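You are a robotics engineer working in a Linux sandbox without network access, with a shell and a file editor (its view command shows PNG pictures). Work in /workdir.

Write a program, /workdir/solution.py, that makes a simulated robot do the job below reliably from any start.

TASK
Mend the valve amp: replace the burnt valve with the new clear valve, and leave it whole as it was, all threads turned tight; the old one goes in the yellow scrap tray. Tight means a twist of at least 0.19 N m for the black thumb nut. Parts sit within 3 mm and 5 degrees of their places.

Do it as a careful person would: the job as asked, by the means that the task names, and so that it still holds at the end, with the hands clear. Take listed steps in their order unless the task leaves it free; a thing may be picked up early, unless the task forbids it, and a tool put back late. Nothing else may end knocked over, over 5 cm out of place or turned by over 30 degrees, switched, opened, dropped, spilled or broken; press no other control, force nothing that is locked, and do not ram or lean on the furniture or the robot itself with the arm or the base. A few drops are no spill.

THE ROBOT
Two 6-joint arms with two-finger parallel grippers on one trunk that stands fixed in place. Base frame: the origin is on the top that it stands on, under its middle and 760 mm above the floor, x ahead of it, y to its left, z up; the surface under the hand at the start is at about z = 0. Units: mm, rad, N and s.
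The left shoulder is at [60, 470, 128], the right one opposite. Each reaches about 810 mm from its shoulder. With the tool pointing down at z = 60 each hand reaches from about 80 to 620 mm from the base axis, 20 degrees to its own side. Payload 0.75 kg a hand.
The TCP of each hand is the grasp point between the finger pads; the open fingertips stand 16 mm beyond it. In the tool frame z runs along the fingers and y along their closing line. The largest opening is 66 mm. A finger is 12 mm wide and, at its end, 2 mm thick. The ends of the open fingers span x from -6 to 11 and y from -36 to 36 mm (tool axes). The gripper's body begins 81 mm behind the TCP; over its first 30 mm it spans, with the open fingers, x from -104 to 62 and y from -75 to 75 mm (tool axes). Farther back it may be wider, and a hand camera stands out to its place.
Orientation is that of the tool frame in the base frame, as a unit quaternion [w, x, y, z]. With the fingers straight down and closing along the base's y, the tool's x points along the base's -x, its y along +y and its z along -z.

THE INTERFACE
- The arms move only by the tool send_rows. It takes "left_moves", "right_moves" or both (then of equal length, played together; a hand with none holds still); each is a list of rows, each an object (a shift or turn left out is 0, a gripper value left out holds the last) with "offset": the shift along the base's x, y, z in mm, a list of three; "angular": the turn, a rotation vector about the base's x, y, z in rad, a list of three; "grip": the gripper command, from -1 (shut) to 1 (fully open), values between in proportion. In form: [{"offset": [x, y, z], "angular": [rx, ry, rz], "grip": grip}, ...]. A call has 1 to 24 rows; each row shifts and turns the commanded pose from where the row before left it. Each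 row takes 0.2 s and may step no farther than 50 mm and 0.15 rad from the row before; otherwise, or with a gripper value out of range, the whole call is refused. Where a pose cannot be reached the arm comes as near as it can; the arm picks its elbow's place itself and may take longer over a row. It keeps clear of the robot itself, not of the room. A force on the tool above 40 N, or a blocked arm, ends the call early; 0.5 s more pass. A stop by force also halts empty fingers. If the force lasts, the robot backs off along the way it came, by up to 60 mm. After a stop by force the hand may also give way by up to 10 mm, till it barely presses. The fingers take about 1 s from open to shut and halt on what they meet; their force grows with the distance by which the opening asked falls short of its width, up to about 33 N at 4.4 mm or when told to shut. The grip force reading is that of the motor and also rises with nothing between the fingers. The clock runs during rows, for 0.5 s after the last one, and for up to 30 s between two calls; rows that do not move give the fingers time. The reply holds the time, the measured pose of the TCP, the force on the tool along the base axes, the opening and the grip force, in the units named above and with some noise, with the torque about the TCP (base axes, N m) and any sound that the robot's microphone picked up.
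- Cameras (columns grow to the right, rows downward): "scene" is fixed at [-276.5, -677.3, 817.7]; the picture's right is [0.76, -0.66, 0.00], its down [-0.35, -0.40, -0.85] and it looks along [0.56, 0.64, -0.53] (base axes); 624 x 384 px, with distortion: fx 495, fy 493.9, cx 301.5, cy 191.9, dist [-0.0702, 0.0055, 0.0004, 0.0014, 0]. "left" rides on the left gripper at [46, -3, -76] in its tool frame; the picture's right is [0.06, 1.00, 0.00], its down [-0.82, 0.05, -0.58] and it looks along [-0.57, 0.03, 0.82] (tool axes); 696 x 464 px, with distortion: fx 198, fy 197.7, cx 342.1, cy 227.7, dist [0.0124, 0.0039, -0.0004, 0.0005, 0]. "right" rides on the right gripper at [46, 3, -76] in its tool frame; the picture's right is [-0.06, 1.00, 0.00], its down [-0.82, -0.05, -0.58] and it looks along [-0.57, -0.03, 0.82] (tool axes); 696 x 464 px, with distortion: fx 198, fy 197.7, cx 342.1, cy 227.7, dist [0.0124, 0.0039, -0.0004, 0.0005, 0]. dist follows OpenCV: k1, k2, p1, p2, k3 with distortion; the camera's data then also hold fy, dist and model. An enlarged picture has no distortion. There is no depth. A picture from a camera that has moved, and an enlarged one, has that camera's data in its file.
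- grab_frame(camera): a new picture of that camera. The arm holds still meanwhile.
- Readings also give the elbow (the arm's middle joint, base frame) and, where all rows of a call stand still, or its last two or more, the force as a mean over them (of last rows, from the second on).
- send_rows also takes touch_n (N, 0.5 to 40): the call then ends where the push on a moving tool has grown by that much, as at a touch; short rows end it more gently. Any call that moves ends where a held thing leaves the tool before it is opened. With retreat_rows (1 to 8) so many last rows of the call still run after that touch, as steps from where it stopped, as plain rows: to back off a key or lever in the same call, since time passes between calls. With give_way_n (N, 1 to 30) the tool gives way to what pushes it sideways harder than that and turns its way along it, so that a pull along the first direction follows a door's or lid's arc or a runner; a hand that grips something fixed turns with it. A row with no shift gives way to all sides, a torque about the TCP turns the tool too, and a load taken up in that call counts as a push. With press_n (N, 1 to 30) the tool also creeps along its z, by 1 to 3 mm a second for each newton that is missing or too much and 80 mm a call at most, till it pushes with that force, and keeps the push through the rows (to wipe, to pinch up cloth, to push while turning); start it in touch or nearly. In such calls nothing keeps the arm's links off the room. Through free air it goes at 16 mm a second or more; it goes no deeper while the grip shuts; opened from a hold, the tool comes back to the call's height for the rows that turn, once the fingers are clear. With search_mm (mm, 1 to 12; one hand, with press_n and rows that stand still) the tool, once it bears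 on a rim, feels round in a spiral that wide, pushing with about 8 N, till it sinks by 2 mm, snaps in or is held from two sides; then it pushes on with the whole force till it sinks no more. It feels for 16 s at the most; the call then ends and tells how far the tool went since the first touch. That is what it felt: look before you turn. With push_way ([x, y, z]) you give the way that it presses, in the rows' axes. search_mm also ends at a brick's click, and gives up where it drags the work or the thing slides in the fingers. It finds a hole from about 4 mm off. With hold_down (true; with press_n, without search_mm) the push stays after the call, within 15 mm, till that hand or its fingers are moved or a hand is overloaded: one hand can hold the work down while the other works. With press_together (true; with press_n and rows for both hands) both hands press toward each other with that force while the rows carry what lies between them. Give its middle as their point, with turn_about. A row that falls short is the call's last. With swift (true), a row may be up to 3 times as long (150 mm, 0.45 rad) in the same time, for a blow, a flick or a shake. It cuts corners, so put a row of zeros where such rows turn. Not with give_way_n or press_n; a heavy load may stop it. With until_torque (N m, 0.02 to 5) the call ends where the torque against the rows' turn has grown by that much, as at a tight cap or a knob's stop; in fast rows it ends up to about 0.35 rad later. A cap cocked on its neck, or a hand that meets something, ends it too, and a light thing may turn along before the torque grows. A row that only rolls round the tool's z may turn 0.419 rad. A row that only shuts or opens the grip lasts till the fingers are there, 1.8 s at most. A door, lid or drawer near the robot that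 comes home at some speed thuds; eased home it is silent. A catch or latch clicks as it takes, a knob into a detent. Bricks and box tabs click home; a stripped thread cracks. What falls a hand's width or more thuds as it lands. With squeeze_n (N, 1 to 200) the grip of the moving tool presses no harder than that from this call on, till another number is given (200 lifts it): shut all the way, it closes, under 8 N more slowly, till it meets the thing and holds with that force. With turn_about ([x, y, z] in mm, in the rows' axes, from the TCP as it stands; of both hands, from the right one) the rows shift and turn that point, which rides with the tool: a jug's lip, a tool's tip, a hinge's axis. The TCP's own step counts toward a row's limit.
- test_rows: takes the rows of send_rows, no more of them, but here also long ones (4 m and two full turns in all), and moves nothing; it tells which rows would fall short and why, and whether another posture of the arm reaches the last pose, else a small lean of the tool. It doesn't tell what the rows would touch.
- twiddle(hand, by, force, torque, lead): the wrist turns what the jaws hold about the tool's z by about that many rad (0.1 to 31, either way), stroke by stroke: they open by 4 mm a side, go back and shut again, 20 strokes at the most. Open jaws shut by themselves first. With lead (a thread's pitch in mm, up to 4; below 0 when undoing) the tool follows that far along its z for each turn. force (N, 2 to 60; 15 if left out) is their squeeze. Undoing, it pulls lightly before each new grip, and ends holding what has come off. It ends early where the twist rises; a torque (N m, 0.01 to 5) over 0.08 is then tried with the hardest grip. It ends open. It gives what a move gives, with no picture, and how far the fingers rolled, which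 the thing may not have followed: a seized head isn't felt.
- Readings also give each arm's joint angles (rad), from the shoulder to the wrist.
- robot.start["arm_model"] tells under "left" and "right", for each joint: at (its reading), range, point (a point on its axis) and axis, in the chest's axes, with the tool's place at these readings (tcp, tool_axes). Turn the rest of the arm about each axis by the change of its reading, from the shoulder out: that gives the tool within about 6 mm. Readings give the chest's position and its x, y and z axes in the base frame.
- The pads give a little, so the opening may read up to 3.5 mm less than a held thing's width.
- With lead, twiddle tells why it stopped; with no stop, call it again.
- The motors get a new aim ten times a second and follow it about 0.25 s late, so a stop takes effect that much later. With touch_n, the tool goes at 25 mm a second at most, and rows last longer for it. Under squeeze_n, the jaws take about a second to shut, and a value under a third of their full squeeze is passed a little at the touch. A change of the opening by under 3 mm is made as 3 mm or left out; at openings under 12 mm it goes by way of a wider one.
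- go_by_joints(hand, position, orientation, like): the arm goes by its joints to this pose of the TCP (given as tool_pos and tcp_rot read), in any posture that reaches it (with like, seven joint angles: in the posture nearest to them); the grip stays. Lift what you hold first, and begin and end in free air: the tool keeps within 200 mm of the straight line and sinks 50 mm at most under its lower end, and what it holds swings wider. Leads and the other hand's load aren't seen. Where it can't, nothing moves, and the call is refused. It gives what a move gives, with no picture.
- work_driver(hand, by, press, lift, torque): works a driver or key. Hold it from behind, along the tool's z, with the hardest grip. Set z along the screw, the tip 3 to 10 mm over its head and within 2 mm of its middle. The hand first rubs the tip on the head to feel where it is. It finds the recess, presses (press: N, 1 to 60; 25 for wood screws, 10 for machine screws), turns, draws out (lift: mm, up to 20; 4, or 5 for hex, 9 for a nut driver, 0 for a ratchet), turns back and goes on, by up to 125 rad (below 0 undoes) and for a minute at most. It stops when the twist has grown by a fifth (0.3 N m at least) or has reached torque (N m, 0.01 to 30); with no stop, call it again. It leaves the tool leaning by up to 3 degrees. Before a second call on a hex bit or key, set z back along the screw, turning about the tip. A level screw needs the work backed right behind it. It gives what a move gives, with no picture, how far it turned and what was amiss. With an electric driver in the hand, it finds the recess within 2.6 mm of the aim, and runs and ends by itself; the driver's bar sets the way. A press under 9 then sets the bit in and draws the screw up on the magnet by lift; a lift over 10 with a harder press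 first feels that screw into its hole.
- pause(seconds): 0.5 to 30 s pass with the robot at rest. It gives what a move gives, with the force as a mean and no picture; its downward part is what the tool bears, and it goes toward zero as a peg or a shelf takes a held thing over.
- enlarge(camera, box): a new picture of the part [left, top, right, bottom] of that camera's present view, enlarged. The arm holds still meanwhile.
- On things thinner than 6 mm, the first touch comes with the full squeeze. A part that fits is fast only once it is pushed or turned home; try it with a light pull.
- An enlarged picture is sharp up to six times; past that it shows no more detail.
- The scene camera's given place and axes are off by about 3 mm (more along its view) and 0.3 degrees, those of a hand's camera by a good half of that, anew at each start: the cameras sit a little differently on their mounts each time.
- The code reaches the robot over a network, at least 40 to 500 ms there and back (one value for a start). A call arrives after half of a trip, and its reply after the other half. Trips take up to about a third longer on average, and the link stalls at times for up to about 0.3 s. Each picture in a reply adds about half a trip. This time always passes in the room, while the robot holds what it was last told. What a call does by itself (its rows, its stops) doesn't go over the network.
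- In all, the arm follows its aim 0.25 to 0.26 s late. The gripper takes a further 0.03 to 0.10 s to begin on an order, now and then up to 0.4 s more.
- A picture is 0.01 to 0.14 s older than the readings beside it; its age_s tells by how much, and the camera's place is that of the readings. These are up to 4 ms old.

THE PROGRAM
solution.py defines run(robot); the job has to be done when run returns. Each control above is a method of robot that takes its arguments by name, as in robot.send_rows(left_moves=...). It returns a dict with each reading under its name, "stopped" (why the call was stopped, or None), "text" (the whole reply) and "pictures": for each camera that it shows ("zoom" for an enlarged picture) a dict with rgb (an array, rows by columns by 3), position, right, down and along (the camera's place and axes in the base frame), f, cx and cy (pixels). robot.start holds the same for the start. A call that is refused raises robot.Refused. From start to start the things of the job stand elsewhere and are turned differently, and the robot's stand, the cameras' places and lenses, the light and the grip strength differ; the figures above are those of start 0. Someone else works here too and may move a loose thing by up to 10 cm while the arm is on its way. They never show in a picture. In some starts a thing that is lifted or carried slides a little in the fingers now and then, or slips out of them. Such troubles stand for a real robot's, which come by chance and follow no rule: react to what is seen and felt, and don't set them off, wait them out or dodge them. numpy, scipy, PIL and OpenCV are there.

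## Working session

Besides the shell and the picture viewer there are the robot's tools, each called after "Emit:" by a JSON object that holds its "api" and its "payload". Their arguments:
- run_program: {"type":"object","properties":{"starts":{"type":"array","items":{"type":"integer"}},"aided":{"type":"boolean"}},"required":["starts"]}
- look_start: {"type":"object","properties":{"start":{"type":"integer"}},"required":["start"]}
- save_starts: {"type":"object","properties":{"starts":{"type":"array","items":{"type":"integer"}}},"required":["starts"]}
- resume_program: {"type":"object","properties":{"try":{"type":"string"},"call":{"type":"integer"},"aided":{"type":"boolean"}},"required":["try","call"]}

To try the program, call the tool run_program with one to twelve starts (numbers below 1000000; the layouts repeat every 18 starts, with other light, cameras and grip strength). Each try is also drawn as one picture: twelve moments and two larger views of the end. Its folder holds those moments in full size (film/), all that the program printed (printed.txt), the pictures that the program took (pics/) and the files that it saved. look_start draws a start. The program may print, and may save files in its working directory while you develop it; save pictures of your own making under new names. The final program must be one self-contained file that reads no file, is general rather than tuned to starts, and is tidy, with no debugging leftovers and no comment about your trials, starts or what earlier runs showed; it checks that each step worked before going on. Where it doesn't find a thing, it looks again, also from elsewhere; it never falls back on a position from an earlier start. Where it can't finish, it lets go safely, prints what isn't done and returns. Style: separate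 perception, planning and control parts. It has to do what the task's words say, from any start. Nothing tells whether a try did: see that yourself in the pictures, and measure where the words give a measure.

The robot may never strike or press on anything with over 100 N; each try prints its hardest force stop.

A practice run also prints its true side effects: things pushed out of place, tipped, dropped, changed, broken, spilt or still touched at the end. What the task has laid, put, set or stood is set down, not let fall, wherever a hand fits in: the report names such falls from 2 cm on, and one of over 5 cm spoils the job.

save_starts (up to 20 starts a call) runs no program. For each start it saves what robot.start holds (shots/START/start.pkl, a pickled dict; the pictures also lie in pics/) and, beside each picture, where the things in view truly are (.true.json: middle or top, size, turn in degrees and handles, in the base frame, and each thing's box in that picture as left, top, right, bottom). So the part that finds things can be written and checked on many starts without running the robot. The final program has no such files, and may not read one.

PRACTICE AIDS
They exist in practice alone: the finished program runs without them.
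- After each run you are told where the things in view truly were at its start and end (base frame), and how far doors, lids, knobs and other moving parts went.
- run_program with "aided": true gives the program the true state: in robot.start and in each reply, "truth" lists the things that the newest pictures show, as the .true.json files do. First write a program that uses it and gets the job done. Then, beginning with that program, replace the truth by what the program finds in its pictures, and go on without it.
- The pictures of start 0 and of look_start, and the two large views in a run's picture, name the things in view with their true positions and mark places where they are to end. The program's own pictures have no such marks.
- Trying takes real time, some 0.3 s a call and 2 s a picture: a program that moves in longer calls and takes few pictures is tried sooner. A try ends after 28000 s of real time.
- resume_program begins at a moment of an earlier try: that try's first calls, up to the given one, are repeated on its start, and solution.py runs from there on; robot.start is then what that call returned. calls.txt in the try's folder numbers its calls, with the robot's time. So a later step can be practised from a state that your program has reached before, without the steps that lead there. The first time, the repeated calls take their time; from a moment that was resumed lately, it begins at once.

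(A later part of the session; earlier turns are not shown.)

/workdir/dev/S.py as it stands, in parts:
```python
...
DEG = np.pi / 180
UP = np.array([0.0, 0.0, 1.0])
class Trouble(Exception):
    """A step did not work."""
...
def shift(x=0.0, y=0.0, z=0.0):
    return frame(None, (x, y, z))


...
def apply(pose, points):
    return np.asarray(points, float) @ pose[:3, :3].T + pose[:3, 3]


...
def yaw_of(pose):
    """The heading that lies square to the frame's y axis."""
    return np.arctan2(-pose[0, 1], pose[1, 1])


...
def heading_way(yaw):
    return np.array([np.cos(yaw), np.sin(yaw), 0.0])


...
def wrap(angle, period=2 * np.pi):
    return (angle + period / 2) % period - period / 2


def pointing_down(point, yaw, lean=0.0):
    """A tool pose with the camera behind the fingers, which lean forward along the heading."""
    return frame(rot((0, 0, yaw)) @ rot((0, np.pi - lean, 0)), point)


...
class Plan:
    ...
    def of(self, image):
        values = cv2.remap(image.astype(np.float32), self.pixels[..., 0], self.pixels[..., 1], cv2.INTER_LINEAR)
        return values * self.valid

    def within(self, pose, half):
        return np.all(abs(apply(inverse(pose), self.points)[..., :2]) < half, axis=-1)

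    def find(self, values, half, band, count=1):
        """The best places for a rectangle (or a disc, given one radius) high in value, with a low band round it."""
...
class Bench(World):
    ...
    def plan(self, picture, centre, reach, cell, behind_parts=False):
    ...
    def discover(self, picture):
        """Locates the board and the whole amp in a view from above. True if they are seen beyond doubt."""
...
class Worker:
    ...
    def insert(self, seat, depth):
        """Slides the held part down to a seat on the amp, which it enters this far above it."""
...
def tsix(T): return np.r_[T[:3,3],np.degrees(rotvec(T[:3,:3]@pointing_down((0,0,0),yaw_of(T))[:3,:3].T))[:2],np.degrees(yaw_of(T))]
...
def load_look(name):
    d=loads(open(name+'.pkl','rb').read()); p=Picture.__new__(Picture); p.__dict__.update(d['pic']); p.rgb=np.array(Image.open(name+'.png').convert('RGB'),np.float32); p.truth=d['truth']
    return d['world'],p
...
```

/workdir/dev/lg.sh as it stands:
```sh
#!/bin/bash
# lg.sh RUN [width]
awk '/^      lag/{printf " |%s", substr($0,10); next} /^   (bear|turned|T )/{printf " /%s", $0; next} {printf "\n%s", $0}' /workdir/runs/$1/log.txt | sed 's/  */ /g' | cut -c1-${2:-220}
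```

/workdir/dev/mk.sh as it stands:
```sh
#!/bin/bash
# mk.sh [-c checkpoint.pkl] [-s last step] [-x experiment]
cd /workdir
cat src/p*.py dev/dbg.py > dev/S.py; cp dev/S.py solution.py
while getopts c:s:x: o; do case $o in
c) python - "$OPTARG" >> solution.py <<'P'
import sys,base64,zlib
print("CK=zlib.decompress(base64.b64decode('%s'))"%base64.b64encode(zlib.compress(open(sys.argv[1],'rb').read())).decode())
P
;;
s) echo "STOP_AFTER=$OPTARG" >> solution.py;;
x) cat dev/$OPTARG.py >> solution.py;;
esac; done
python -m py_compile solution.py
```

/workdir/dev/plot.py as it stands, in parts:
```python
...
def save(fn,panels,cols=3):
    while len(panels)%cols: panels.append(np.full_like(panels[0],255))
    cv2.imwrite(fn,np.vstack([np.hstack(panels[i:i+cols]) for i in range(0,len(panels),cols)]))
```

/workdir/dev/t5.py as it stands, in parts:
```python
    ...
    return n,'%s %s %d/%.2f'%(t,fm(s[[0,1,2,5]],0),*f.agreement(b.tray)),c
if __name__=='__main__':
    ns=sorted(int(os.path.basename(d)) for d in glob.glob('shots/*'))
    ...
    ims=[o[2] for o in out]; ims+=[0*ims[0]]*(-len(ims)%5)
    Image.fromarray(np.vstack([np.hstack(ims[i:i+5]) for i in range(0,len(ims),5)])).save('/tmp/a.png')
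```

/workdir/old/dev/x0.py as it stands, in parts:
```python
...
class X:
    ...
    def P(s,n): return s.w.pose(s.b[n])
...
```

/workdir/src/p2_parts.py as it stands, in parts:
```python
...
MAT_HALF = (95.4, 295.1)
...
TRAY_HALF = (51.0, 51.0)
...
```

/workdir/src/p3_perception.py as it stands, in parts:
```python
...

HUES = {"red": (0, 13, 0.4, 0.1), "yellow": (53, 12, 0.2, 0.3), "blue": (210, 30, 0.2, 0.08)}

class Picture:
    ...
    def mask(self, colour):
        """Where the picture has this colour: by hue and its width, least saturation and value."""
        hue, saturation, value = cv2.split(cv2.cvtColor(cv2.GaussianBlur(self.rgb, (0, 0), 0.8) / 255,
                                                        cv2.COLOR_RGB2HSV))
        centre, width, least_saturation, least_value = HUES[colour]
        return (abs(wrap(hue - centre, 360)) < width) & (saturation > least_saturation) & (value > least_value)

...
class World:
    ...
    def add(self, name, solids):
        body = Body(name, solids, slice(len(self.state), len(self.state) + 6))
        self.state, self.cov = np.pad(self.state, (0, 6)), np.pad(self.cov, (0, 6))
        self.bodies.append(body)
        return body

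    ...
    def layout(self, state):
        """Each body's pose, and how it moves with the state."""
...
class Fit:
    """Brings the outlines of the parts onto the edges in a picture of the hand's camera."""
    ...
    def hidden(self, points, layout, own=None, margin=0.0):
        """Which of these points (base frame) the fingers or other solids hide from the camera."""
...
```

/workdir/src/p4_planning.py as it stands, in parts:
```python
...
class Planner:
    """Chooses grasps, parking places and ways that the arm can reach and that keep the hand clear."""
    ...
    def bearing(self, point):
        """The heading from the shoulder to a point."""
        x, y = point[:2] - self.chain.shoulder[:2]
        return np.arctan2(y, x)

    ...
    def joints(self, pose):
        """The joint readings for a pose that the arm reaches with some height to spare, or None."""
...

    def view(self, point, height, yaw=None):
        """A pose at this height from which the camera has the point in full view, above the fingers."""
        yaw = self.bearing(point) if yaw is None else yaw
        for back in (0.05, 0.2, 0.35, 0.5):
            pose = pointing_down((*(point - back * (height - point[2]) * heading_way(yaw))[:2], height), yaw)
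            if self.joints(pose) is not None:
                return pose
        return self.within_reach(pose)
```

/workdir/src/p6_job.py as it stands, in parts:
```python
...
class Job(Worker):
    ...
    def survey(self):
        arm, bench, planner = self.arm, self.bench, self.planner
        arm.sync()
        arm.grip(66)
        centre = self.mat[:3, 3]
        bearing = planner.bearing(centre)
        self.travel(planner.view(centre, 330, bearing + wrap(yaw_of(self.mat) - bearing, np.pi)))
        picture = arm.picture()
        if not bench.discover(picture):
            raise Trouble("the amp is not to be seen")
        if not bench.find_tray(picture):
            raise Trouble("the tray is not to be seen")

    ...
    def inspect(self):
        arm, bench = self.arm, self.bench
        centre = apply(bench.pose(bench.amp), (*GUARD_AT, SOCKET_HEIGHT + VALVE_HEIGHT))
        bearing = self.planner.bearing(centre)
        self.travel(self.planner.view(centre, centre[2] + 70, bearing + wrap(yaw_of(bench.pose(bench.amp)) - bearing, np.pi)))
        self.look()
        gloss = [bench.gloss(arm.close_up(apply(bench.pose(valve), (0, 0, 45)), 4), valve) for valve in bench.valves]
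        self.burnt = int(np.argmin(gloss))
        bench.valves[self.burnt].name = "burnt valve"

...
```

Emit:
{"api": "resume_program", "payload": {"try": "025_start0", "call": 200, "aided": true}}

```text
start 0: the program ran to its end; ended at 600 s after 188 calls; force stops 0; side effects: none; picture: runs/027_start0/film.png
truly, at the start (base frame, mm): red valve amp middle [258.0, 150.0, 88.0], turned -90.0 degrees; steel valve guard middle [240.0, 150.0, 146.0], turned -90.0 degrees; clear valve middle [240.0, 186.0, 103.0], turned -90.0 degrees; clear valve middle [220.0, -35.0, 54.0], turned -90.0 degrees; black thumb nut middle [240.0, 242.0, 158.0], turned -90.0 degrees; black thumb nut middle [240.0, 58.0, 158.0], turned -90.0 degrees; burnt valve middle [240.0, 114.0, 103.0], turned -90.0 degrees; amp scrap top [309.0, -82.0, 15.0], turned -90.0 degrees; music box lid middle [268.0, -630.0, 80.0], turned to -0.0 degrees (shut 0.0, open 100.0); coffee mill crank middle [490.0, -383.0, 101.0], turned to 0.0 degrees (shut 0.0, open 360.0); valve amp leaflet middle [464.0, 356.0, 133.0], turned -90.0 degrees; coffee bean jar middle [470.0, -470.0, 50.0], turned -90.0 degrees; music box crank middle [280.0, -657.0, 40.0], turned to 0.0 degrees (shut 0.0, open 360.0); music box middle [270.0, -630.0, 38.0], turned -90.0 degrees; coffee pot middle [270.0, -263.0, 45.0], turned 90.0 degrees; tea glass middle [450.0, -620.0, 43.0], turned 90.0 degrees
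truly, at the end (base frame, mm): red valve amp middle [258.0, 150.0, 88.0], turned -90.0 degrees; steel valve guard middle [240.0, 149.0, 146.0], turned -90.0 degrees; clear valve middle [240.0, 186.0, 103.0], turned -90.0 degrees; clear valve middle [240.0, 114.0, 103.0], turned -89.0 degrees; black thumb nut middle [269.0, 416.0, 17.0], turned -106.0 degrees; black thumb nut middle [240.0, 58.0, 158.0], turned 178.0 degrees; burnt valve middle [397.0, 66.0, 16.0], turned 156.0 degrees; amp scrap top [309.0, -82.0, 15.0], turned -90.0 degrees; repair work board middle [265.0, 150.0, 13.0], turned -90.0 degrees; yellow scrap tray middle [309.0, -82.0, 22.0], turned -90.0 degrees; music box lid middle [268.0, -630.0, 80.0], turned to -0.0 degrees (shut 0.0, open 100.0); coffee mill crank middle [490.0, -383.0, 101.0], turned to 0.0 degrees (shut 0.0, open 360.0); soda bottle middle [520.0, -60.0, 98.0], turned 90.0 degrees; coffee bean jar middle [470.0, -470.0, 50.0], turned -90.0 degrees; music box crank middle [280.0, -657.0, 40.0], turned to 0.0 degrees (shut 0.0, open 360.0); music box middle [270.0, -630.0, 38.0], turned -90.0 degrees
truly, parts that move: music box lid turns from 0 (shut) to 100 (open) degrees: -0 at the start, -0 to -0 on the way, -0 at the end; coffee mill crank turns from 0 (shut) to 360 (open) degrees: 0 at the start, 0 to 0 on the way, 0 at the end; music box crank turns from 0 (shut) to 360 (open) degrees: 0 at the start, 0 to 0 on the way, 0 at the end; soda stand head slides from 0 (shut) to 150 (open) mm: 0 at the start, 0 to 0 on the way, 0 at the end; soda siphon stand gas button slides from 0 (shut) to 6 (open) mm: -0 at the start, -0 to -0 on the way, -0 at the end
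Stopped: the fingers did not shut on the thumb nut. Not done: screw the first thumb nut tight; screw the second thumb nut tight; take the hand away.
```

```bash
cd /workdir; bash dev/lg.sh 027_start0 250 | sed -n '2,20p'; ls runs/027_start0/L2[01]*png
```

```text
== STEP 6 lay the burnt valve in the scrap tray call 200
- travel
#201 9r [31.8 -110.9 26.1] -0.13 t 321.2 p [271.7 0.8 193.3] J6 0.002 F [5.5 -10.7 2.4] T [0.04 0.03 -0.03] op 27.4 33.5 | [2 -43 8 1 -11 -7]
#202 look board:45/0.87 amp:113/0.88 burnt:53/0.66 new:33/0.48 | hand [7.5 -152.2 180.1 1.1 0.1 -65.4] corr [-0.2 0.2 0.0 -0.1 -0.3 0.0] | held [6.6 -149.6 129.6 2.1 0.8 -5.6] grip [0.4 -0.7 50.6 -1.0 -0.7 -59.8] / T burnt valve [272.0, -1.0, 168.0] 
 tray True [127.9 -91.5 -10.9 0.0 -0.1 23.3]
#203 9r [137.6 67.1 -84.3] -0.70 t 325.1 p [402.9 74.8 116.0] J6 -1.616 F [-4.9 3.2 -0.7] T [0.06 -0.09 0.05] op 27.4 33.1 | [1 -5 -28 10 3 -3]
#204 look amp:56/0.71 burnt:53/0.83 | hand [132.7 -78.1 97.0 -37.3 13.0 -110.4] corr [-0.3 -0.6 0.2 -0.0 0.0 0.2] | held [122.3 -107.1 56.6 -38.8 -3.8 -49.1] grip [0.2 -0.4 50.8 -1.3 -1.1 -59.8] / T burnt valve [393.0, 58.0, 89.0] -147.0 37
#205 5r [-5.5 -4.0 -53.9] -0.00 t 327.5 p [397.8 66.2 70.0] J6 -1.709 F [-1.4 0.3 3.8] T [0.32 -0.12 0.10] op 27.4 33.1 | [-3 -5 -7 1 -6 -5]
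#206 1r [0.0 0.0 0.0] 0.00 g0 squeeze_n=8 t 329.0 p [398.2 66.4 69.1] J6 -1.712 F [-2.9 0.5 4.6] T [0.35 -0.17 0.24] op 27.7 8.8 | [-1 -7 -8 -2 -4 2]
#207 14r [12.4 21.7 -39.1] 0.02 t 332.6 p [409.4 83.6 37.2] J6 -1.826 F [-0.2 -1.8 7.7] T [0.27 -0.10 0.13] op 28.1 8.5 | [-9 1 1 -1 -8 -4]
#208 1r [0.0 0.0 0.0] 0.00 g46 t 333.9 p [409.6 84.9 33.7] J6 -1.826 F [-1.8 -0.6 3.8] T [0.27 -0.14 0.01] op 46.0 0.0 | [-9 -3 -1 3 -4 -2]
#209 5r [-8.4 -20.2 116.6] -0.02 t 335.7 p [404.7 72.2 128.8] J6 -1.590 F [-0.8 0.6 -2.0] T [-0.01 -0.04 -0.03] op 46.0 0.1 | [8 -28 -30 -5 8 17]
#210 look board:28/0.93 amp:61/0.69 | hand [134.9 -81.0 110.3 -37.9 14.1 -110.7] corr [0.2 -0.5 0.8 -0.2 0.2 -0.1]
 filling 0.19208679004467136
== STEP 7 plug in the new valve call 210
- reach
- travel
#211 3r [-3.3 4.7 82.6] -0.01 t 337.6 p [402.7 74.2 211.7] J6 -1.410 F [0.0 0.1 -2.4] T [-0.03 -0.04 0.02] op 46.0 0.1 | [3 -24 -32 4 6 5]
#212 4r [0.0 0.0 0.0] 0.98 t 339.2 p [402.7 73.7 213.7] J6 -0.059 F [1.4 -1.3 -1.3] T [0.00 0.00 -0.08] op 46.0 0.1 | [2 -23 -27 4 3 15]
runs/027_start0/L202.png
runs/027_start0/L204.png
runs/027_start0/L210.png
runs/027_start0/L215.png
runs/027_start0/L216.png
runs/027_start0/L219.png
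```

View /workdir/runs/027_start0/film.png

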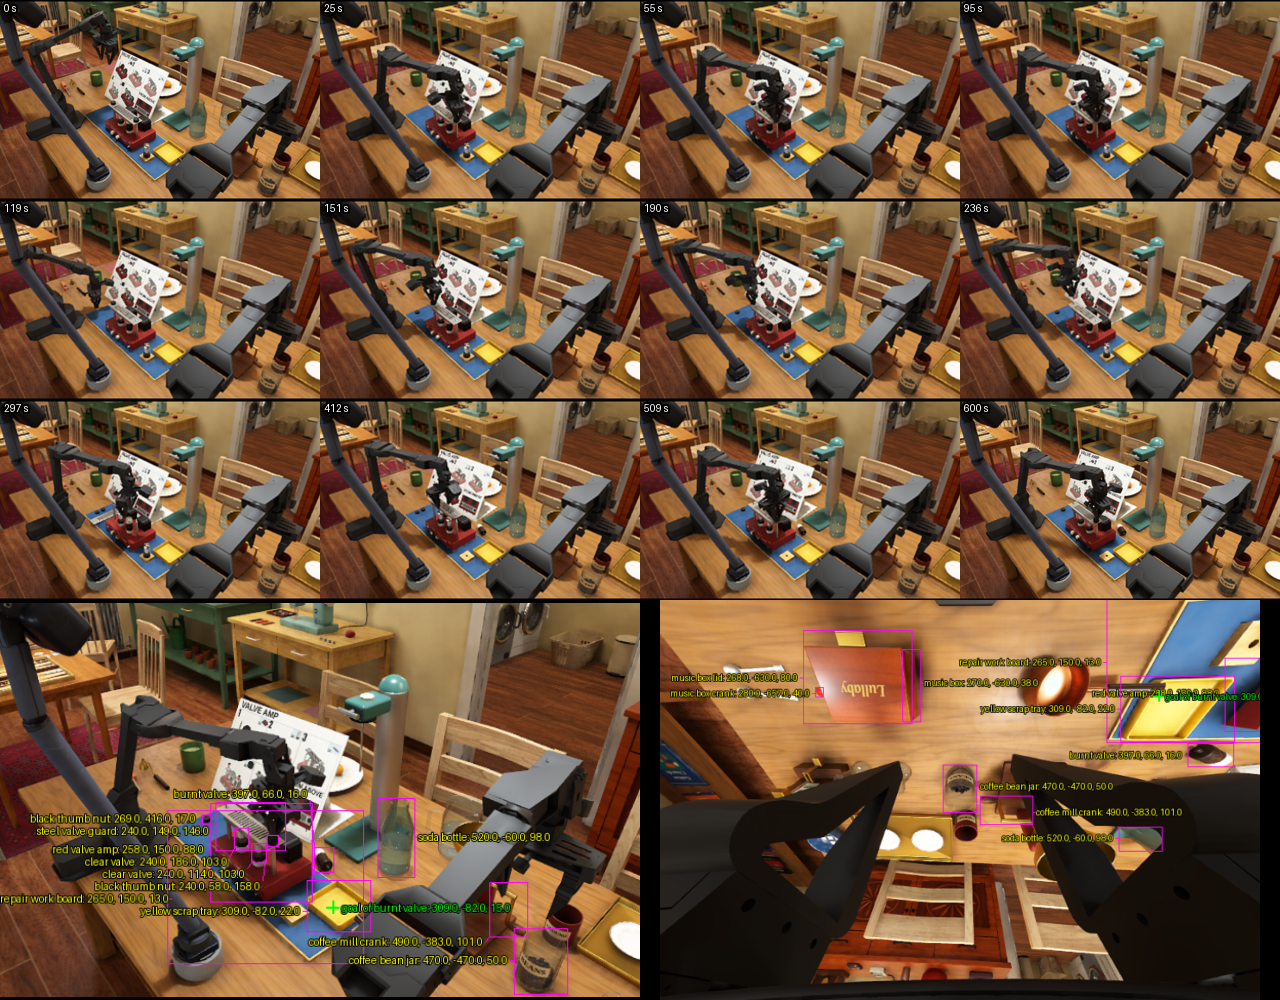

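```bash
cd /workdir; cat > /tmp/m.py <<'E'
import sys; sys.path.insert(0,'dev'); from S import *
w,p=load_look('runs/027_start0/L202')
h=cv2.cvtColor(cv2.GaussianBlur(p.rgb,(0,0),.8)/255,cv2.COLOR_RGB2HSV)
a=np.hstack([p.rgb,np.repeat(p.mask('yellow')[...,None],3,2)*255]); b=np.hstack([np.repeat(np.clip((h[...,:1]-20)*6,0,255),3,2),np.repeat(h[...,1:2]*255,3,2)])
Image.fromarray(np.vstack([a,b]).astype(np.uint8)).save('/tmp/a.png')
E
python /tmp/m.py
```

```text
(no output)
```

View /tmp/a.png

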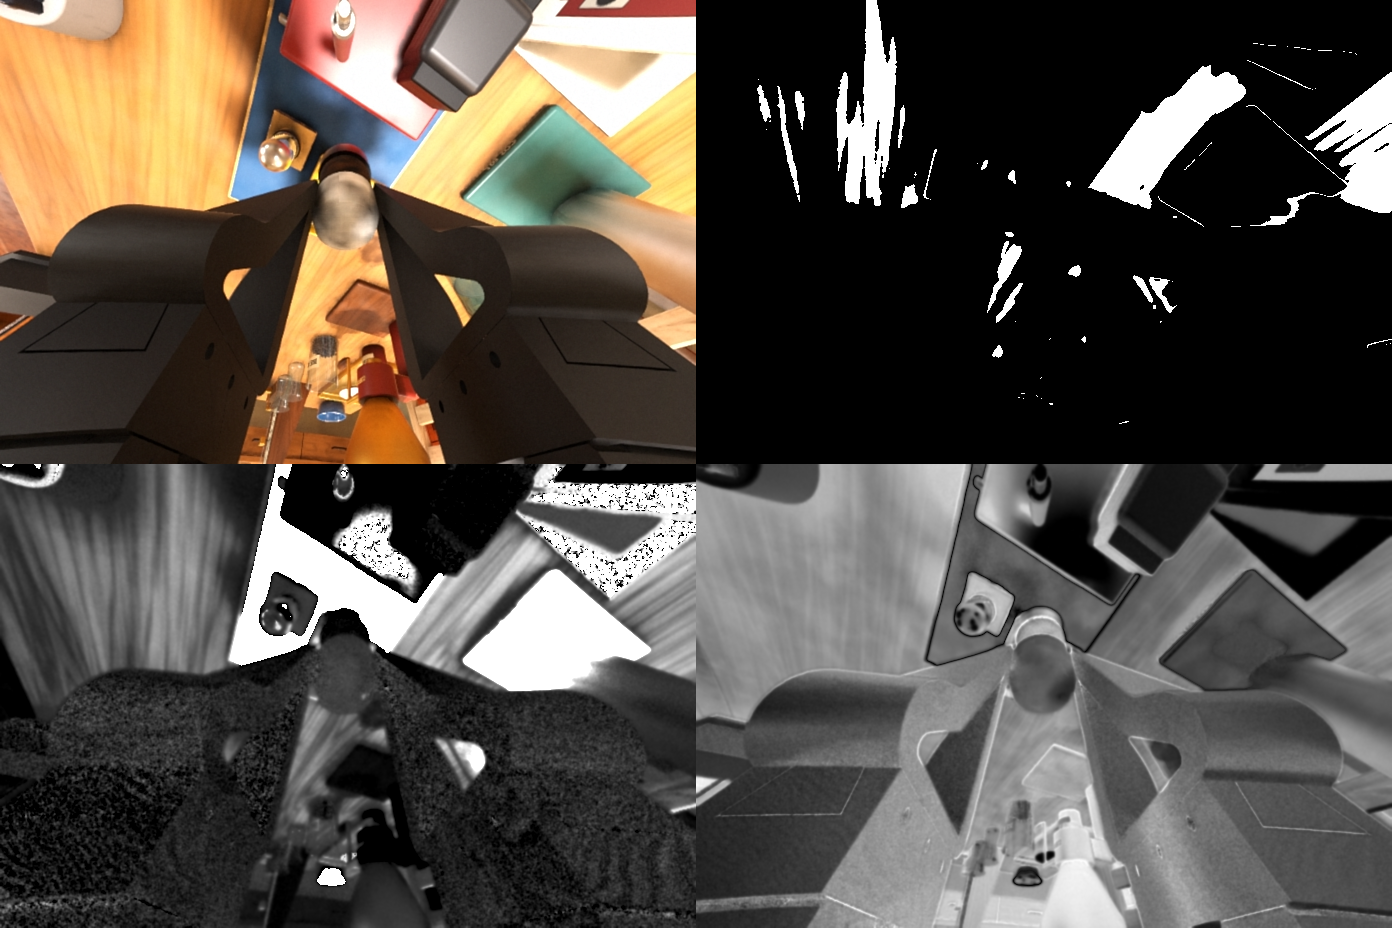

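```bash
cd /workdir; python - <<'E'
p='src/p3_perception.py'; s=open(p).read()
s=s.replace('"yellow": (53, 12, 0.2, 0.3)','"yellow": (53, 13, 0.52, 0.3)')
open(p,'w').write(s)
p='src/p4_planning.py'; s=open(p).read()
a=s.index("    def view(")
s=s[:a]+'''    def view(self, point, height, yaw=None, ahead=0.0):
        """A pose at this height from which the camera sees the point clear of the fingers.

        The line of sight runs this angle ahead of the tool's axis.
        """
        yaw = self.bearing(point) if yaw is None else yaw
        for lean in np.radians(range(0, 51, 5)):
            pose = pointing_down((0, 0, 0), yaw, lean)
            eye = apply(pose, self.bench.camera.seat[:3, 3])
            sight = np.tan(lean + ahead) * heading_way(yaw) - UP
            pose[:3, 3] = point - sight * (height + eye[2] - point[2]) - eye
            if self.joints(pose) is not None:
                return pose
        raise Trouble("a view is out of the arm's reach")
'''
open(p,'w').write(s)
p='src/p6_job.py'; s=open(p).read()
s=s.replace("bearing + wrap(yaw_of(self.mat) - bearing, np.pi)))","bearing + wrap(yaw_of(self.mat) - bearing, np.pi), 9 * DEG))")
s=s.replace("bearing + wrap(yaw_of(bench.pose(bench.amp)) - bearing, np.pi)))","bearing + wrap(yaw_of(bench.pose(bench.amp)) - bearing, np.pi), 18 * DEG))")
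open(p,'w').write(s)
E
bash dev/mk.sh; cat > dev/t6.py <<'E'
import sys; sys.path.insert(0,'dev'); from S import *
import glob
from multiprocessing import Pool
def one(n):
    w,p=load_look(n[:-4])
    if p.focal[0]>300: return None
    if n.endswith('d.pkl'): w.discover(p)
    board=w.pose(w.board); plan=w.plan(p,board[:3,3]+15*UP,480,4); y=plan.of(p.mask('yellow'))*plan.within(board,np.add(MAT_HALF,130))
    at=plan.within(board@shift(44,-232),(75,75)); sc,pose=plan.find(y*~at,TRAY_HALF,20)[0]
    t=plan.within(board@shift(44,-232),(45,45)); seen=~Fit(w,p).hidden(plan.points[t],w.layout(w.state),w.tray.solids[0])&plan.valid[t]
    return n[5:-4],round(sc,2),round(seen.mean(),2),round(y[t][seen].mean(),2) if seen.mean()>.3 else 9
if __name__=='__main__':
    out=[o for o in Pool(2).map(one,sorted(glob.glob('runs/02[57]*/L*.pkl'))) if o]
    print(len(out),sorted(out,key=lambda o:-o[1])[:5]); print(sorted(out,key=lambda o:o[3])[:8])
    w,p=load_look('runs/027_start0/L202'); P=Planner(w); print(tsix(P.view(np.array([309,-82,11.]),200)))
E
OMP_NUM_THREADS=1 python dev/t6.py;  bash dev/lg.sh 027_start0 210 | sed -n '21,112p'
```

```text
103 [('027_start0/L202', 0.43, np.float64(0.0), 9), ('027_start0/L249', 0.38, np.float64(0.98), np.float32(0.19)), ('025_start0/L058', 0.31, np.float64(0.03), 9), ('025_start0/L079', 0.31, np.float64(0.0), 9), ('027_start0/L204', 0.27, np.float64(0.0), 9)]
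[('025_start0/L202', 0.11, np.float64(0.91), np.float32(0.15)), ('027_start0/L249', 0.38, np.float64(0.98), np.float32(0.19)), ('025_start2/L200', 0.0, np.float64(0.91), np.float32(0.2)), ('027_start0/L303', 0.0, np.float64(0.7), np.float32(0.21)), ('027_start0/L225', 0.25, np.float64(0.98), np.float32(0.22)), ('027_start0/L313', 0.06, np.float64(0.73), np.float32(0.23)), ('027_start0/L237', 0.0, np.float64(0.82), np.float32(0.24)), ('025_start0/L004d', 0.0, np.float64(1.0), np.float32(0.25))]
[303.   -61.69 200.   -18.23  -8.22 -65.74]
#213 13r [-185.5 -105.9 -83.2] -0.71 t 342.7 p [215.0 -32.2 133.2] J6 -0.049 F [3.1 -9.2 0.7] T [0.03 0.03 -0.04] op 46.0 0.1 | [-2 -23 -21 -1 6 -4]
#214 1r [0.0 0.0 0.0] 0.00 g46 t 343.7 p [215.0 -32.3 133.5] J6 -0.049 F [3.3 -8.7 1.4] T [0.03 0.07 -0.06] op 46.0 0.1 | [-3 -21 -25 1 10 -5]
#215 look board:67/0.73 amp:72/0.96 new:56/0.59 | hand [-48.8 -185.3 119.8 0.0 0.0 -75.3] corr [0.3 0.4 -0.7 0.1 0.0 0.1]
#216 look board:100/0.91 amp:8/1.00 new:185/0.80 | hand [-49.0 -185.2 119.6 0.1 -0.0 -75.3] corr [-0.1 0.0 -0.2 0.0 -0.0 0.0]
#217 2r [5.0 -0.1 -23.9] 0.01 t 346.1 p [217.9 -33.6 122.9] J6 -0.049 F [-0.1 -1.6 1.2] T [0.07 0.06 0.01] op 46.0 0.0 | [-7 -3 -12 0 2 -7]
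#218 8r [1.6 0.4 -41.9] 0.01 t 348.4 p [218.8 -32.4 79.4] J6 -0.056 F [0.1 -1.5 1.8] T [0.02 0.08 -0.02] op 46.0 0.0 | [-7 -2 -18 -1 8 -2]
#219 look board:76/0.68 amp:55/0.96 new:96/0.60 | hand [-45.2 -185.2 65.8 -0.3 -0.1 -75.3] corr [0.1 0.2 -0.1 -0.1 -0.0 0.1]
 settled [0.3 0.4 0.2 0.3 0.1 0.3] beside 0.54 sag [-4 -13 -28 1 10 3] play [2 10 10 2 3 6]
#220 1r [0.0 0.0 0.0] 0.00 g0 squeeze_n=200 t 350.3 p [219.2 -32.2 79.0] J6 -0.056 F [0.7 -3.8 8.3] T [0.27 0.14 -0.02] op 27.4 33.0 | [-6 -1 -22 -2 11 -3]
- lift
#221 5r [-0.4 -3.7 31.7] 0.00 t 352.0 p [219.3 -32.9 91.1] J6 -0.051 F [0.1 -0.2 -2.8] T [-0.06 -0.03 -0.04] op 27.4 32.4 | [-4 -31 -33 1 13 0]
#222 2r [-0.2 0.3 17.1] -0.00 t 353.2 p [219.4 -33.4 109.5] J6 -0.049 F [-0.6 -0.1 -2.1] T [-0.06 -0.04 0.05] op 27.4 32.7 | [-5 -31 -30 3 7 1]
#223 look board:59/0.76 amp:67/0.88 new:51/0.82 | hand [-44.5 -186.1 96.0 0.1 0.1 -74.9] corr [0.1 0.2 -0.1 -0.1 -0.0 0.1] | held [-44.6 -185.6 44.7 0.0 -0.2 0.2] grip [0.3 -0.4 51.3 0.1 0.3 -75.1] / T clear va
- insert
- travel
#224 14r [17.3 151.0 35.6] 0.00 t 357.3 p [242.1 114.4 167.2] J6 -0.227 F [0.5 -0.3 1.6] T [0.02 0.00 -0.05] op 27.4 32.8 | [4 -8 -0 2 -1 4]
#225 look board:28/0.82 amp:112/0.86 v1:47/0.81 new:51/0.73 | hand [-19.8 -37.1 154.1 -0.5 0.2 -74.8] corr [0.3 0.3 -0.2 -0.3 -0.1 0.3] | held [-19.9 -37.2 102.8 -0.4 -0.0 0.3] grip [0.2 -0.3 51.3 -0.1 0.2 -75.
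#226 look board:13/1.00 amp:149/0.81 new:155/0.90 | hand [-20.2 -37.1 153.8 -0.5 0.1 -74.9] corr [-0.4 0.0 -0.3 0.0 -0.0 -0.2] | held [-20.2 -37.0 102.8 -0.4 -0.0 0.2] grip [0.0 -0.5 51.0 -0.1 0.1 -75.1] / T cl
#227 4r [-4.8 0.4 -22.8] 0.01 t 360.0 p [235.9 115.5 144.4] J6 -0.204 F [0.7 -0.1 1.6] T [0.03 0.02 -0.04] op 27.4 33.6 | [3 -2 -8 -1 4 0]
#228 look board:31/0.77 amp:133/0.78 v1:50/0.90 new:50/0.90 | hand [-26.1 -36.1 131.4 -0.2 0.1 -74.4] corr [0.3 -0.0 0.2 -0.1 0.0 0.1] | held [-26.3 -35.8 80.4 -0.3 -0.2 0.8] grip [0.3 -0.6 51.0 0.1 0.2 -75.1] 
#229 look board:14/0.79 amp:133/0.62 new:154/0.94 | hand [-26.3 -36.1 131.3 -0.2 0.1 -74.5] corr [-0.2 0.0 -0.1 -0.0 0.0 -0.1] | held [-26.3 -35.8 80.2 -0.1 -0.0 0.7] grip [0.0 -0.3 51.1 -0.1 0.1 -75.1] / T cle
#230 2r [1.2 0.8 7.0] -0.01 t 362.3 p [235.9 115.3 142.8] J6 -0.211 F [2.8 -4.8 -0.1] T [0.06 0.01 0.04] op 27.4 33.1 | [-0 -27 -4 -2 -2 -9]
#231 2r [1.3 -2.5 -1.9] -0.00 t 363.4 p [237.0 114.6 143.1] J6 -0.213 F [1.5 -1.3 0.1] T [0.07 0.08 0.03] op 27.4 33.2 | [3 -13 -16 -4 7 -7]
#232 2r [-0.5 1.6 0.3] -0.00 t 364.6 p [235.9 116.2 143.0] J6 -0.213 F [-0.1 -0.7 -0.5] T [-0.06 -0.02 0.02] op 27.4 32.8 | [-1 -13 -16 1 7 -9]
#233 2r [-0.3 -1.0 -0.0] 0.01 t 365.8 p [236.2 115.7 143.0] J6 -0.209 F [2.3 -2.4 0.1] T [0.04 0.06 -0.07] op 27.4 32.8 | [3 -17 -11 -4 -2 4]
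#234 2r [0.6 -0.3 -0.0] 0.00 t 367.0 p [236.4 115.4 143.0] J6 -0.209 F [1.2 -1.7 0.0] T [0.08 0.05 -0.01] op 27.4 32.8 | [2 -14 -14 -3 2 4]
#235 2r [-0.4 0.5 -0.0] 0.00 t 368.1 p [236.4 115.4 143.0] J6 -0.209 F [1.7 -2.3 0.7] T [0.07 0.03 -0.05] op 27.4 33.4 | [2 -16 -13 -4 3 3]
 settled [0.9 -0.0 -4.9 0.6 0.8 -0.0] beside 0.38 sag [2 -16 -13 -1 3 -1] play [2 12 8 2 2 5]
 offset new 0.6 7.9 1.0
#236 7r [-0.3 -0.7 -14.6] -0.00 t 370.4 p [236.7 115.5 136.0] J6 -0.209 F [-0.1 0.7 3.4] T [-0.09 -0.05 -0.01] op 27.4 33.1 | [2 5 -15 0 6 -1]
#237 look board:30/0.70 amp:141/0.75 v1:49/0.92 new:50/0.78 | hand [-25.4 -36.4 123.1 0.1 -0.4 -75.0] corr [0.2 -0.2 0.1 -0.1 -0.1 0.1] | held [-25.0 -35.9 72.1 -0.1 -0.7 0.1] grip [0.2 -0.5 51.1 0.2 0.3 -75.1]
 offset new 0.1 1.1 0.7
#238 2r [-0.4 3.0 -3.6] -0.01 t 372.1 p [237.1 115.9 134.9] J6 -0.225 F [1.2 -1.0 5.9] T [-0.25 -0.30 0.06] op 27.4 33.1 | [-2 9 -11 8 15 -7] / bear 12 [0.2 -0.7 -8.4 -0.0 -0.0 0.2]
#239 2r [-0.3 0.5 -5.0] 0.00 t 373.2 p [237.1 115.7 133.1] J6 -0.225 F [2.7 -2.2 9.1] T [0.01 -0.14 -0.02] op 27.4 32.8 | [-3 13 -5 8 11 -4] / bear 16 [0.2 -0.5 -6.6 -0.3 -0.1 0.2]
#240 2r [-0.4 0.8 -5.5] 0.00 t 374.4 p [237.3 115.7 132.0] J6 -0.223 F [2.0 -1.8 15.1] T [0.10 -0.11 -0.04] op 27.4 33.0 | [-2 19 2 7 5 -2] / bear 20 [0.1 -0.5 -5.4 -0.2 -0.2 0.1]
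#241 2r [-0.6 0.8 -4.9] 0.00 t 375.6 p [237.3 116.3 131.0] J6 -0.223 F [0.5 0.7 19.1] T [0.03 -0.14 -0.04] op 27.4 32.4 | [1 29 1 3 7 2] / bear 24 [0.1 -1.1 -4.4 0.1 -0.2 0.0]
#242 2r [-0.6 0.4 -4.8] 0.00 t 376.7 p [237.3 115.8 127.2] J6 -0.223 F [1.8 -1.3 18.6] T [0.23 -0.26 -0.06] op 27.4 33.1 {'heard': 'snap'} | [2 31 2 2 10 1] / bear 28 [0.1 -0.6 -0.7 -0.2 -0.2 -0.1]
#243 2r [0.8 -1.5 -0.1] -0.00 t 377.9 p [237.3 115.8 127.2] J6 -0.222 F [0.1 -0.2 19.8] T [0.31 -0.06 -0.09] op 27.4 32.7 | [3 27 8 1 -6 0] / bear 24 [0.1 -0.6 -0.7 -0.2 -0.2 -0.1]
#244 2r [2.4 -4.0 22.6] -0.00 t 379.1 p [237.2 115.8 127.3] J6 -0.222 F [1.4 -0.2 2.8] T [0.07 0.08 -0.06] op 27.4 32.7 | [4 -15 -13 -4 1 -2] / bear 0 [0.3 -0.6 -0.8 -0.0 -0.2 -0.2]
#245 look board:27/0.85 amp:154/0.79 v1:51/0.94 new:51/0.75 | hand [-24.8 -36.1 114.3 0.2 0.5 -75.0] corr [0.2 -0.1 -0.0 0.0 -0.0 -0.0] | held [-25.2 -35.6 63.0 0.3 0.3 0.1] grip [0.2 -0.1 51.3 -0.1 0.2 -75.1] 
- release
#246 2r [-0.2 0.5 0.1] 0.00 t 380.7 p [237.3 115.8 127.3] J6 -0.220 F [1.3 -0.7 1.2] T [0.07 0.05 -0.09] op 27.4 32.5 | [3 -16 -13 -1 3 -1] / bear 0 [-0.1 -0.0 -0.0 -0.0 -0.0 0.0]
#247 1r [0.0 0.0 0.0] 0.00 g46 t 381.9 p [237.5 115.5 127.3] J6 -0.218 F [1.9 -1.6 -0.5] T [0.06 0.02 -0.02] op 46.4 0.0 | [2 -16 -13 0 5 -3]
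#248 8r [-0.6 0.5 63.9] -0.00 t 384.3 p [236.3 116.5 185.4] J6 -0.211 F [0.4 -0.2 -1.9] T [-0.04 -0.02 -0.03] op 46.4 0.1 | [3 -21 -25 -2 5 -2]
#249 look board:53/0.62 amp:159/0.77 v1:48/0.71 new:54/0.74 | hand [-25.6 -35.3 172.4 0.2 0.3 -74.6] corr [0.0 -0.1 -0.1 0.1 -0.2 0.1]
#250 look board:31/1.00 amp:309/0.86 new:183/0.92 | hand [-25.7 -35.4 172.3 0.3 0.4 -74.7] corr [-0.1 -0.1 -0.1 0.1 0.1 -0.1]
 offset new 0.2 0.8 0.2
== STEP 8 put the guard back call 250
- reach
- travel
#251 17r [25.8 228.4 -133.4] 1.32 t 389.6 p [260.6 342.1 66.6] J6 0.532 F [0.5 -1.0 2.1] T [0.02 0.05 0.05] op 46.4 0.0 | [-4 6 -9 -1 5 -1]
#252 1r [0.0 0.0 0.0] 0.00 g66 t 391.0 p [260.7 342.0 65.0] J6 0.532 F [0.7 -0.5 1.5] T [0.06 0.03 -0.04] op 66.1 0.0 | [-3 -2 -9 -2 7 -0]
#253 look board:35/0.97 amp:37/0.92 guard:352/1.00 nut0:54/0.98 nut1:15/0.93 | hand [-1.4 192.7 52.7 -0.2 -0.2 -0.7] corr [0.2 -0.1 0.1 -0.0 -0.1 0.1]
#254 3r [0.4 1.2 -17.8] 0.02 t 392.9 p [261.2 343.1 48.7] J6 0.541 F [0.0 -0.7 2.9] T [0.06 0.07 -0.07] op 66.1 0.1 | [-3 2 -6 -3 2 11]
#255 4r [0.1 0.2 -18.7] 0.00 t 394.5 p [261.4 344.0 31.3] J6 0.546 F [0.3 -0.3 1.4] T [-0.01 0.08 -0.01] op 66.1 0.0 | [-1 8 -8 -2 1 9]
#256 look board:31/0.97 amp:16/1.00 guard:442/0.98 nut0:65/0.97 | hand [-1.7 194.2 18.3 0.1 0.0 0.2] corr [-0.5 0.2 -0.7 0.2 0.2 0.0]
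#257 2r [4.5 -2.9 5.2] -0.01 t 396.2 p [261.3 344.3 30.5] J6 0.541 F [1.5 -0.1 -2.1] T [0.00 0.06 -0.06] op 66.1 0.1 | [-0 -9 -16 0 -3 -1]
#258 2r [0.0 -0.3 -0.8] 0.00 t 397.4 p [262.1 343.1 30.5] J6 0.538 F [-1.3 -0.3 -0.5] T [0.05 0.05 0.03] op 66.1 0.0 | [-2 -4 -18 1 5 0]
#259 2r [-0.9 1.2 -0.1] 0.01 t 398.6 p [262.1 344.9 30.7] J6 0.550 F [-0.2 0.9 -1.5] T [-0.03 -0.06 -0.03] op 66.1 0.0 | [2 -5 -16 1 4 2]
#260 2r [0.7 -1.1 0.3] -0.01 t 399.8 p [262.8 343.6 30.5] J6 0.543 F [1.7 -0.9 -0.7] T [0.06 0.02 0.00] op 66.1 0.1 | [-2 -6 -17 6 7 -10]
#261 2r [-1.1 0.3 -0.2] -0.00 t 400.9 p [262.6 343.3 30.5] J6 0.538 F [1.2 -0.7 -0.4] T [0.05 0.04 0.05] op 66.1 0.2 | [-1 -6 -16 3 11 -7]
 settled [-0.7 0.4 0.4 0.3 0.1 -0.2] beside 1.01 sag [-1 -5 -17 2 7 -2] play [2 11 9 2 2 5]
#262 1r [0.0 0.0 0.0] 0.00 g0 squeeze_n=28 t 402.5 p [261.6 343.6 30.6] J6 0.536 F [2.0 -0.4 -0.3] T [0.08 -0.05 -0.03] op 47.9 26.6 | [-1 -5 -17 3 6 -8]
- lift
#263 2r [3.3 -1.9 10.0] 0.00 t 403.7 p [261.3 343.8 36.6] J6 0.536 F [-0.5 0.1 -4.4] T [-0.08 -0.03 -0.03] op 47.9 26.1 | [-1 -11 -27 2 7 -0]
#264 2r [-1.3 0.3 21.4] -0.00 t 404.8 p [260.0 343.4 57.2] J6 0.536 F [-0.5 -0.1 -5.0] T [-0.01 -0.05 0.00] op 47.9 26.1 | [-2 -12 -28 -0 6 4]
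#265 look board:23/0.96 amp:29/0.90 guard:430/0.95 nut0:56/0.93 nut1:11/0.73 | hand [-2.2 194.1 44.9 -0.4 -0.1 0.3] corr [0.5 -0.2 0.5 -0.0 -0.1 0.0] | held [-2.4 194.1 39.7 -0.4 0.1 90.1] grip [-0.0 -0.2 5.2 0
- insert
- travel
#266 5r [-6.9 1.5 151.5] -0.03 t 407.2 p [257.1 342.9 207.0] J6 0.552 F [0.1 0.6 -3.5] T [-0.03 -0.01 -0.07] op 47.9 26.4 | [-2 -2 -36 2 11 -6]
#267 6r [0.0 0.0 0.0] -1.07 t 409.1 p [257.0 342.6 211.2] J6 -0.522 F [-2.7 1.1 -4.4] T [-0.06 -0.03 0.07] op 47.9 26.8 | [-0 -3 -22 -2 -5 -1]
#268 9r [-23.7 -192.3 -21.5] -0.52 t 411.7 p [236.2 152.1 192.7] J6 -0.522 F [0.6 0.3 -0.8] T [0.03 0.07 0.04] op 47.9 26.2 | [1 3 -18 0 -1 -7]
#269 look board:47/0.36 amp:35/1.00 guard:429/0.84 | hand [-25.2 0.5 179.5 1.0 0.7 -89.8] corr [0.3 -0.2 -0.2 -0.1 -0.2 0.4] | held [-25.3 0.8 174.3 1.1 0.3 0.2] grip [0.1 -0.2 5.2 -0.0 0.3 -90.0] / T steel val
#270 3r [0.4 0.4 -6.0] 0.00 t 413.6 p [236.3 149.1 182.1] J6 -0.529 F [2.3 -5.3 0.4] T [0.07 -0.02 0.04] op 47.9 26.1 | [-5 -19 -6 1 -7 -7]
#271 look board:47/0.55 amp:29/0.76 guard:429/0.87 | hand [-25.3 -2.6 168.9 -0.3 0.4 -89.9] corr [-0.0 -0.1 -0.0 -0.1 -0.0 0.2] | held [-25.4 -2.5 163.7 -0.3 -0.0 0.0] grip [0.1 -0.1 5.2 -0.0 0.4 -90.0] / T ste
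#272 2r [0.7 2.2 -3.2] -0.00 t 415.4 p [236.4 150.0 178.0] J6 -0.529 F [2.0 -4.5 0.2] T [0.03 0.09 0.05] op 47.9 25.8 | [-7 -24 -3 -1 -8 -12]
#273 2r [0.3 -1.8 -0.9] 0.00 t 416.5 p [236.8 151.9 177.1] J6 -0.529 F [0.2 1.5 -2.6] T [-0.06 -0.05 -0.03] op 47.9 25.8 | [-3 -10 -20 1 2 -4]
#274 2r [-0.6 -0.4 -0.8] 0.01 t 417.7 p [236.8 151.9 177.1] J6 -0.529 F [0.4 0.7 -1.8] T [0.05 -0.01 0.01] op 47.9 26.3 | [-3 -10 -17 4 -2 1]
#275 2r [-0.2 -0.1 0.0] 0.00 t 418.9 p [236.1 150.9 177.4] J6 -0.527 F [-0.5 0.1 -1.9] T [0.07 -0.03 -0.05] op 47.9 26.4 | [-3 -11 -16 -1 -2 1]
#276 2r [0.4 0.9 0.2] -0.00 t 420.1 p [236.1 150.8 177.4] J6 -0.525 F [1.7 -1.2 -1.2] T [0.04 -0.01 -0.03] op 47.9 26.1 | [-3 -10 -17 -5 3 -1]
#277 2r [0.1 0.4 -0.0] -0.01 t 421.2 p [235.9 153.1 177.3] J6 -0.531 F [-2.0 2.6 -2.5] T [-0.07 -0.07 0.07] op 47.9 25.8 | [-4 -10 -17 1 -5 -7]
 settled [0.7 -1.6 -3.8 -0.5 0.3 0.2] beside 1.64 sag [-3 -10 -17 0 -4 -4] play [3 11 10 1 3 4]
 offset guard 1.8 18.0 0.6
#278 6r [0.5 -1.5 -13.2] 0.00 t 423.2 p [236.5 150.6 167.6] J6 -0.527 F [-0.3 0.8 -0.9] T [0.10 -0.01 0.03] op 47.9 25.8 | [-3 -1 -18 -3 3 -8]
 offset guard 0.8 8.3 1.5
#279 7r [-0.3 2.0 -5.5] 0.01 t 425.5 p [236.8 150.6 159.4] J6 -0.534 F [2.1 -2.3 2.1] T [0.18 -0.01 0.08] op 47.9 25.6 | [-5 -18 -5 -2 -5 -3]
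#280 look board:41/0.78 amp:44/0.82 guard:427/0.93 | hand [-24.7 -0.6 146.2 -0.6 0.4 -90.4] corr [0.3 0.4 -0.1 -0.1 -0.0 -0.1] | held [-24.8 -0.5 140.9 -0.3 -0.1 -0.4] grip [0.1 -0.1 5.3 -0.3 0.5 -90.0] / T ste
 offset guard 0.6 -0.1 0.5
- release
#281 2r [0.6 -3.3 0.8] -0.00 t 427.2 p [236.7 150.7 159.4] J6 -0.534 F [-2.0 3.0 -2.5] T [-0.13 -0.03 0.03] op 47.9 26.4 | [-3 -10 -18 0 -4 -4] / bear 0 [0.1 -0.1 -0.0 -0.0 -0.0 0.0]
#282 1r [0.0 0.0 0.0] 0.00 g66 t 428.5 p [236.6 150.9 159.4] J6 -0.534 F [-2.0 1.8 -1.5] T [-0.10 -0.01 0.00] op 65.7 0.1 | [-4 -11 -17 2 -7 -5]
#283 5r [-0.6 0.5 42.9] -0.00 t 430.3 p [237.5 148.6 196.8] J6 -0.534 F [-0.1 0.0 -3.0] T [-0.08 -0.07 -0.06] op 65.7 0.1 | [-3 -25 -18 -1 -1 -0]
```

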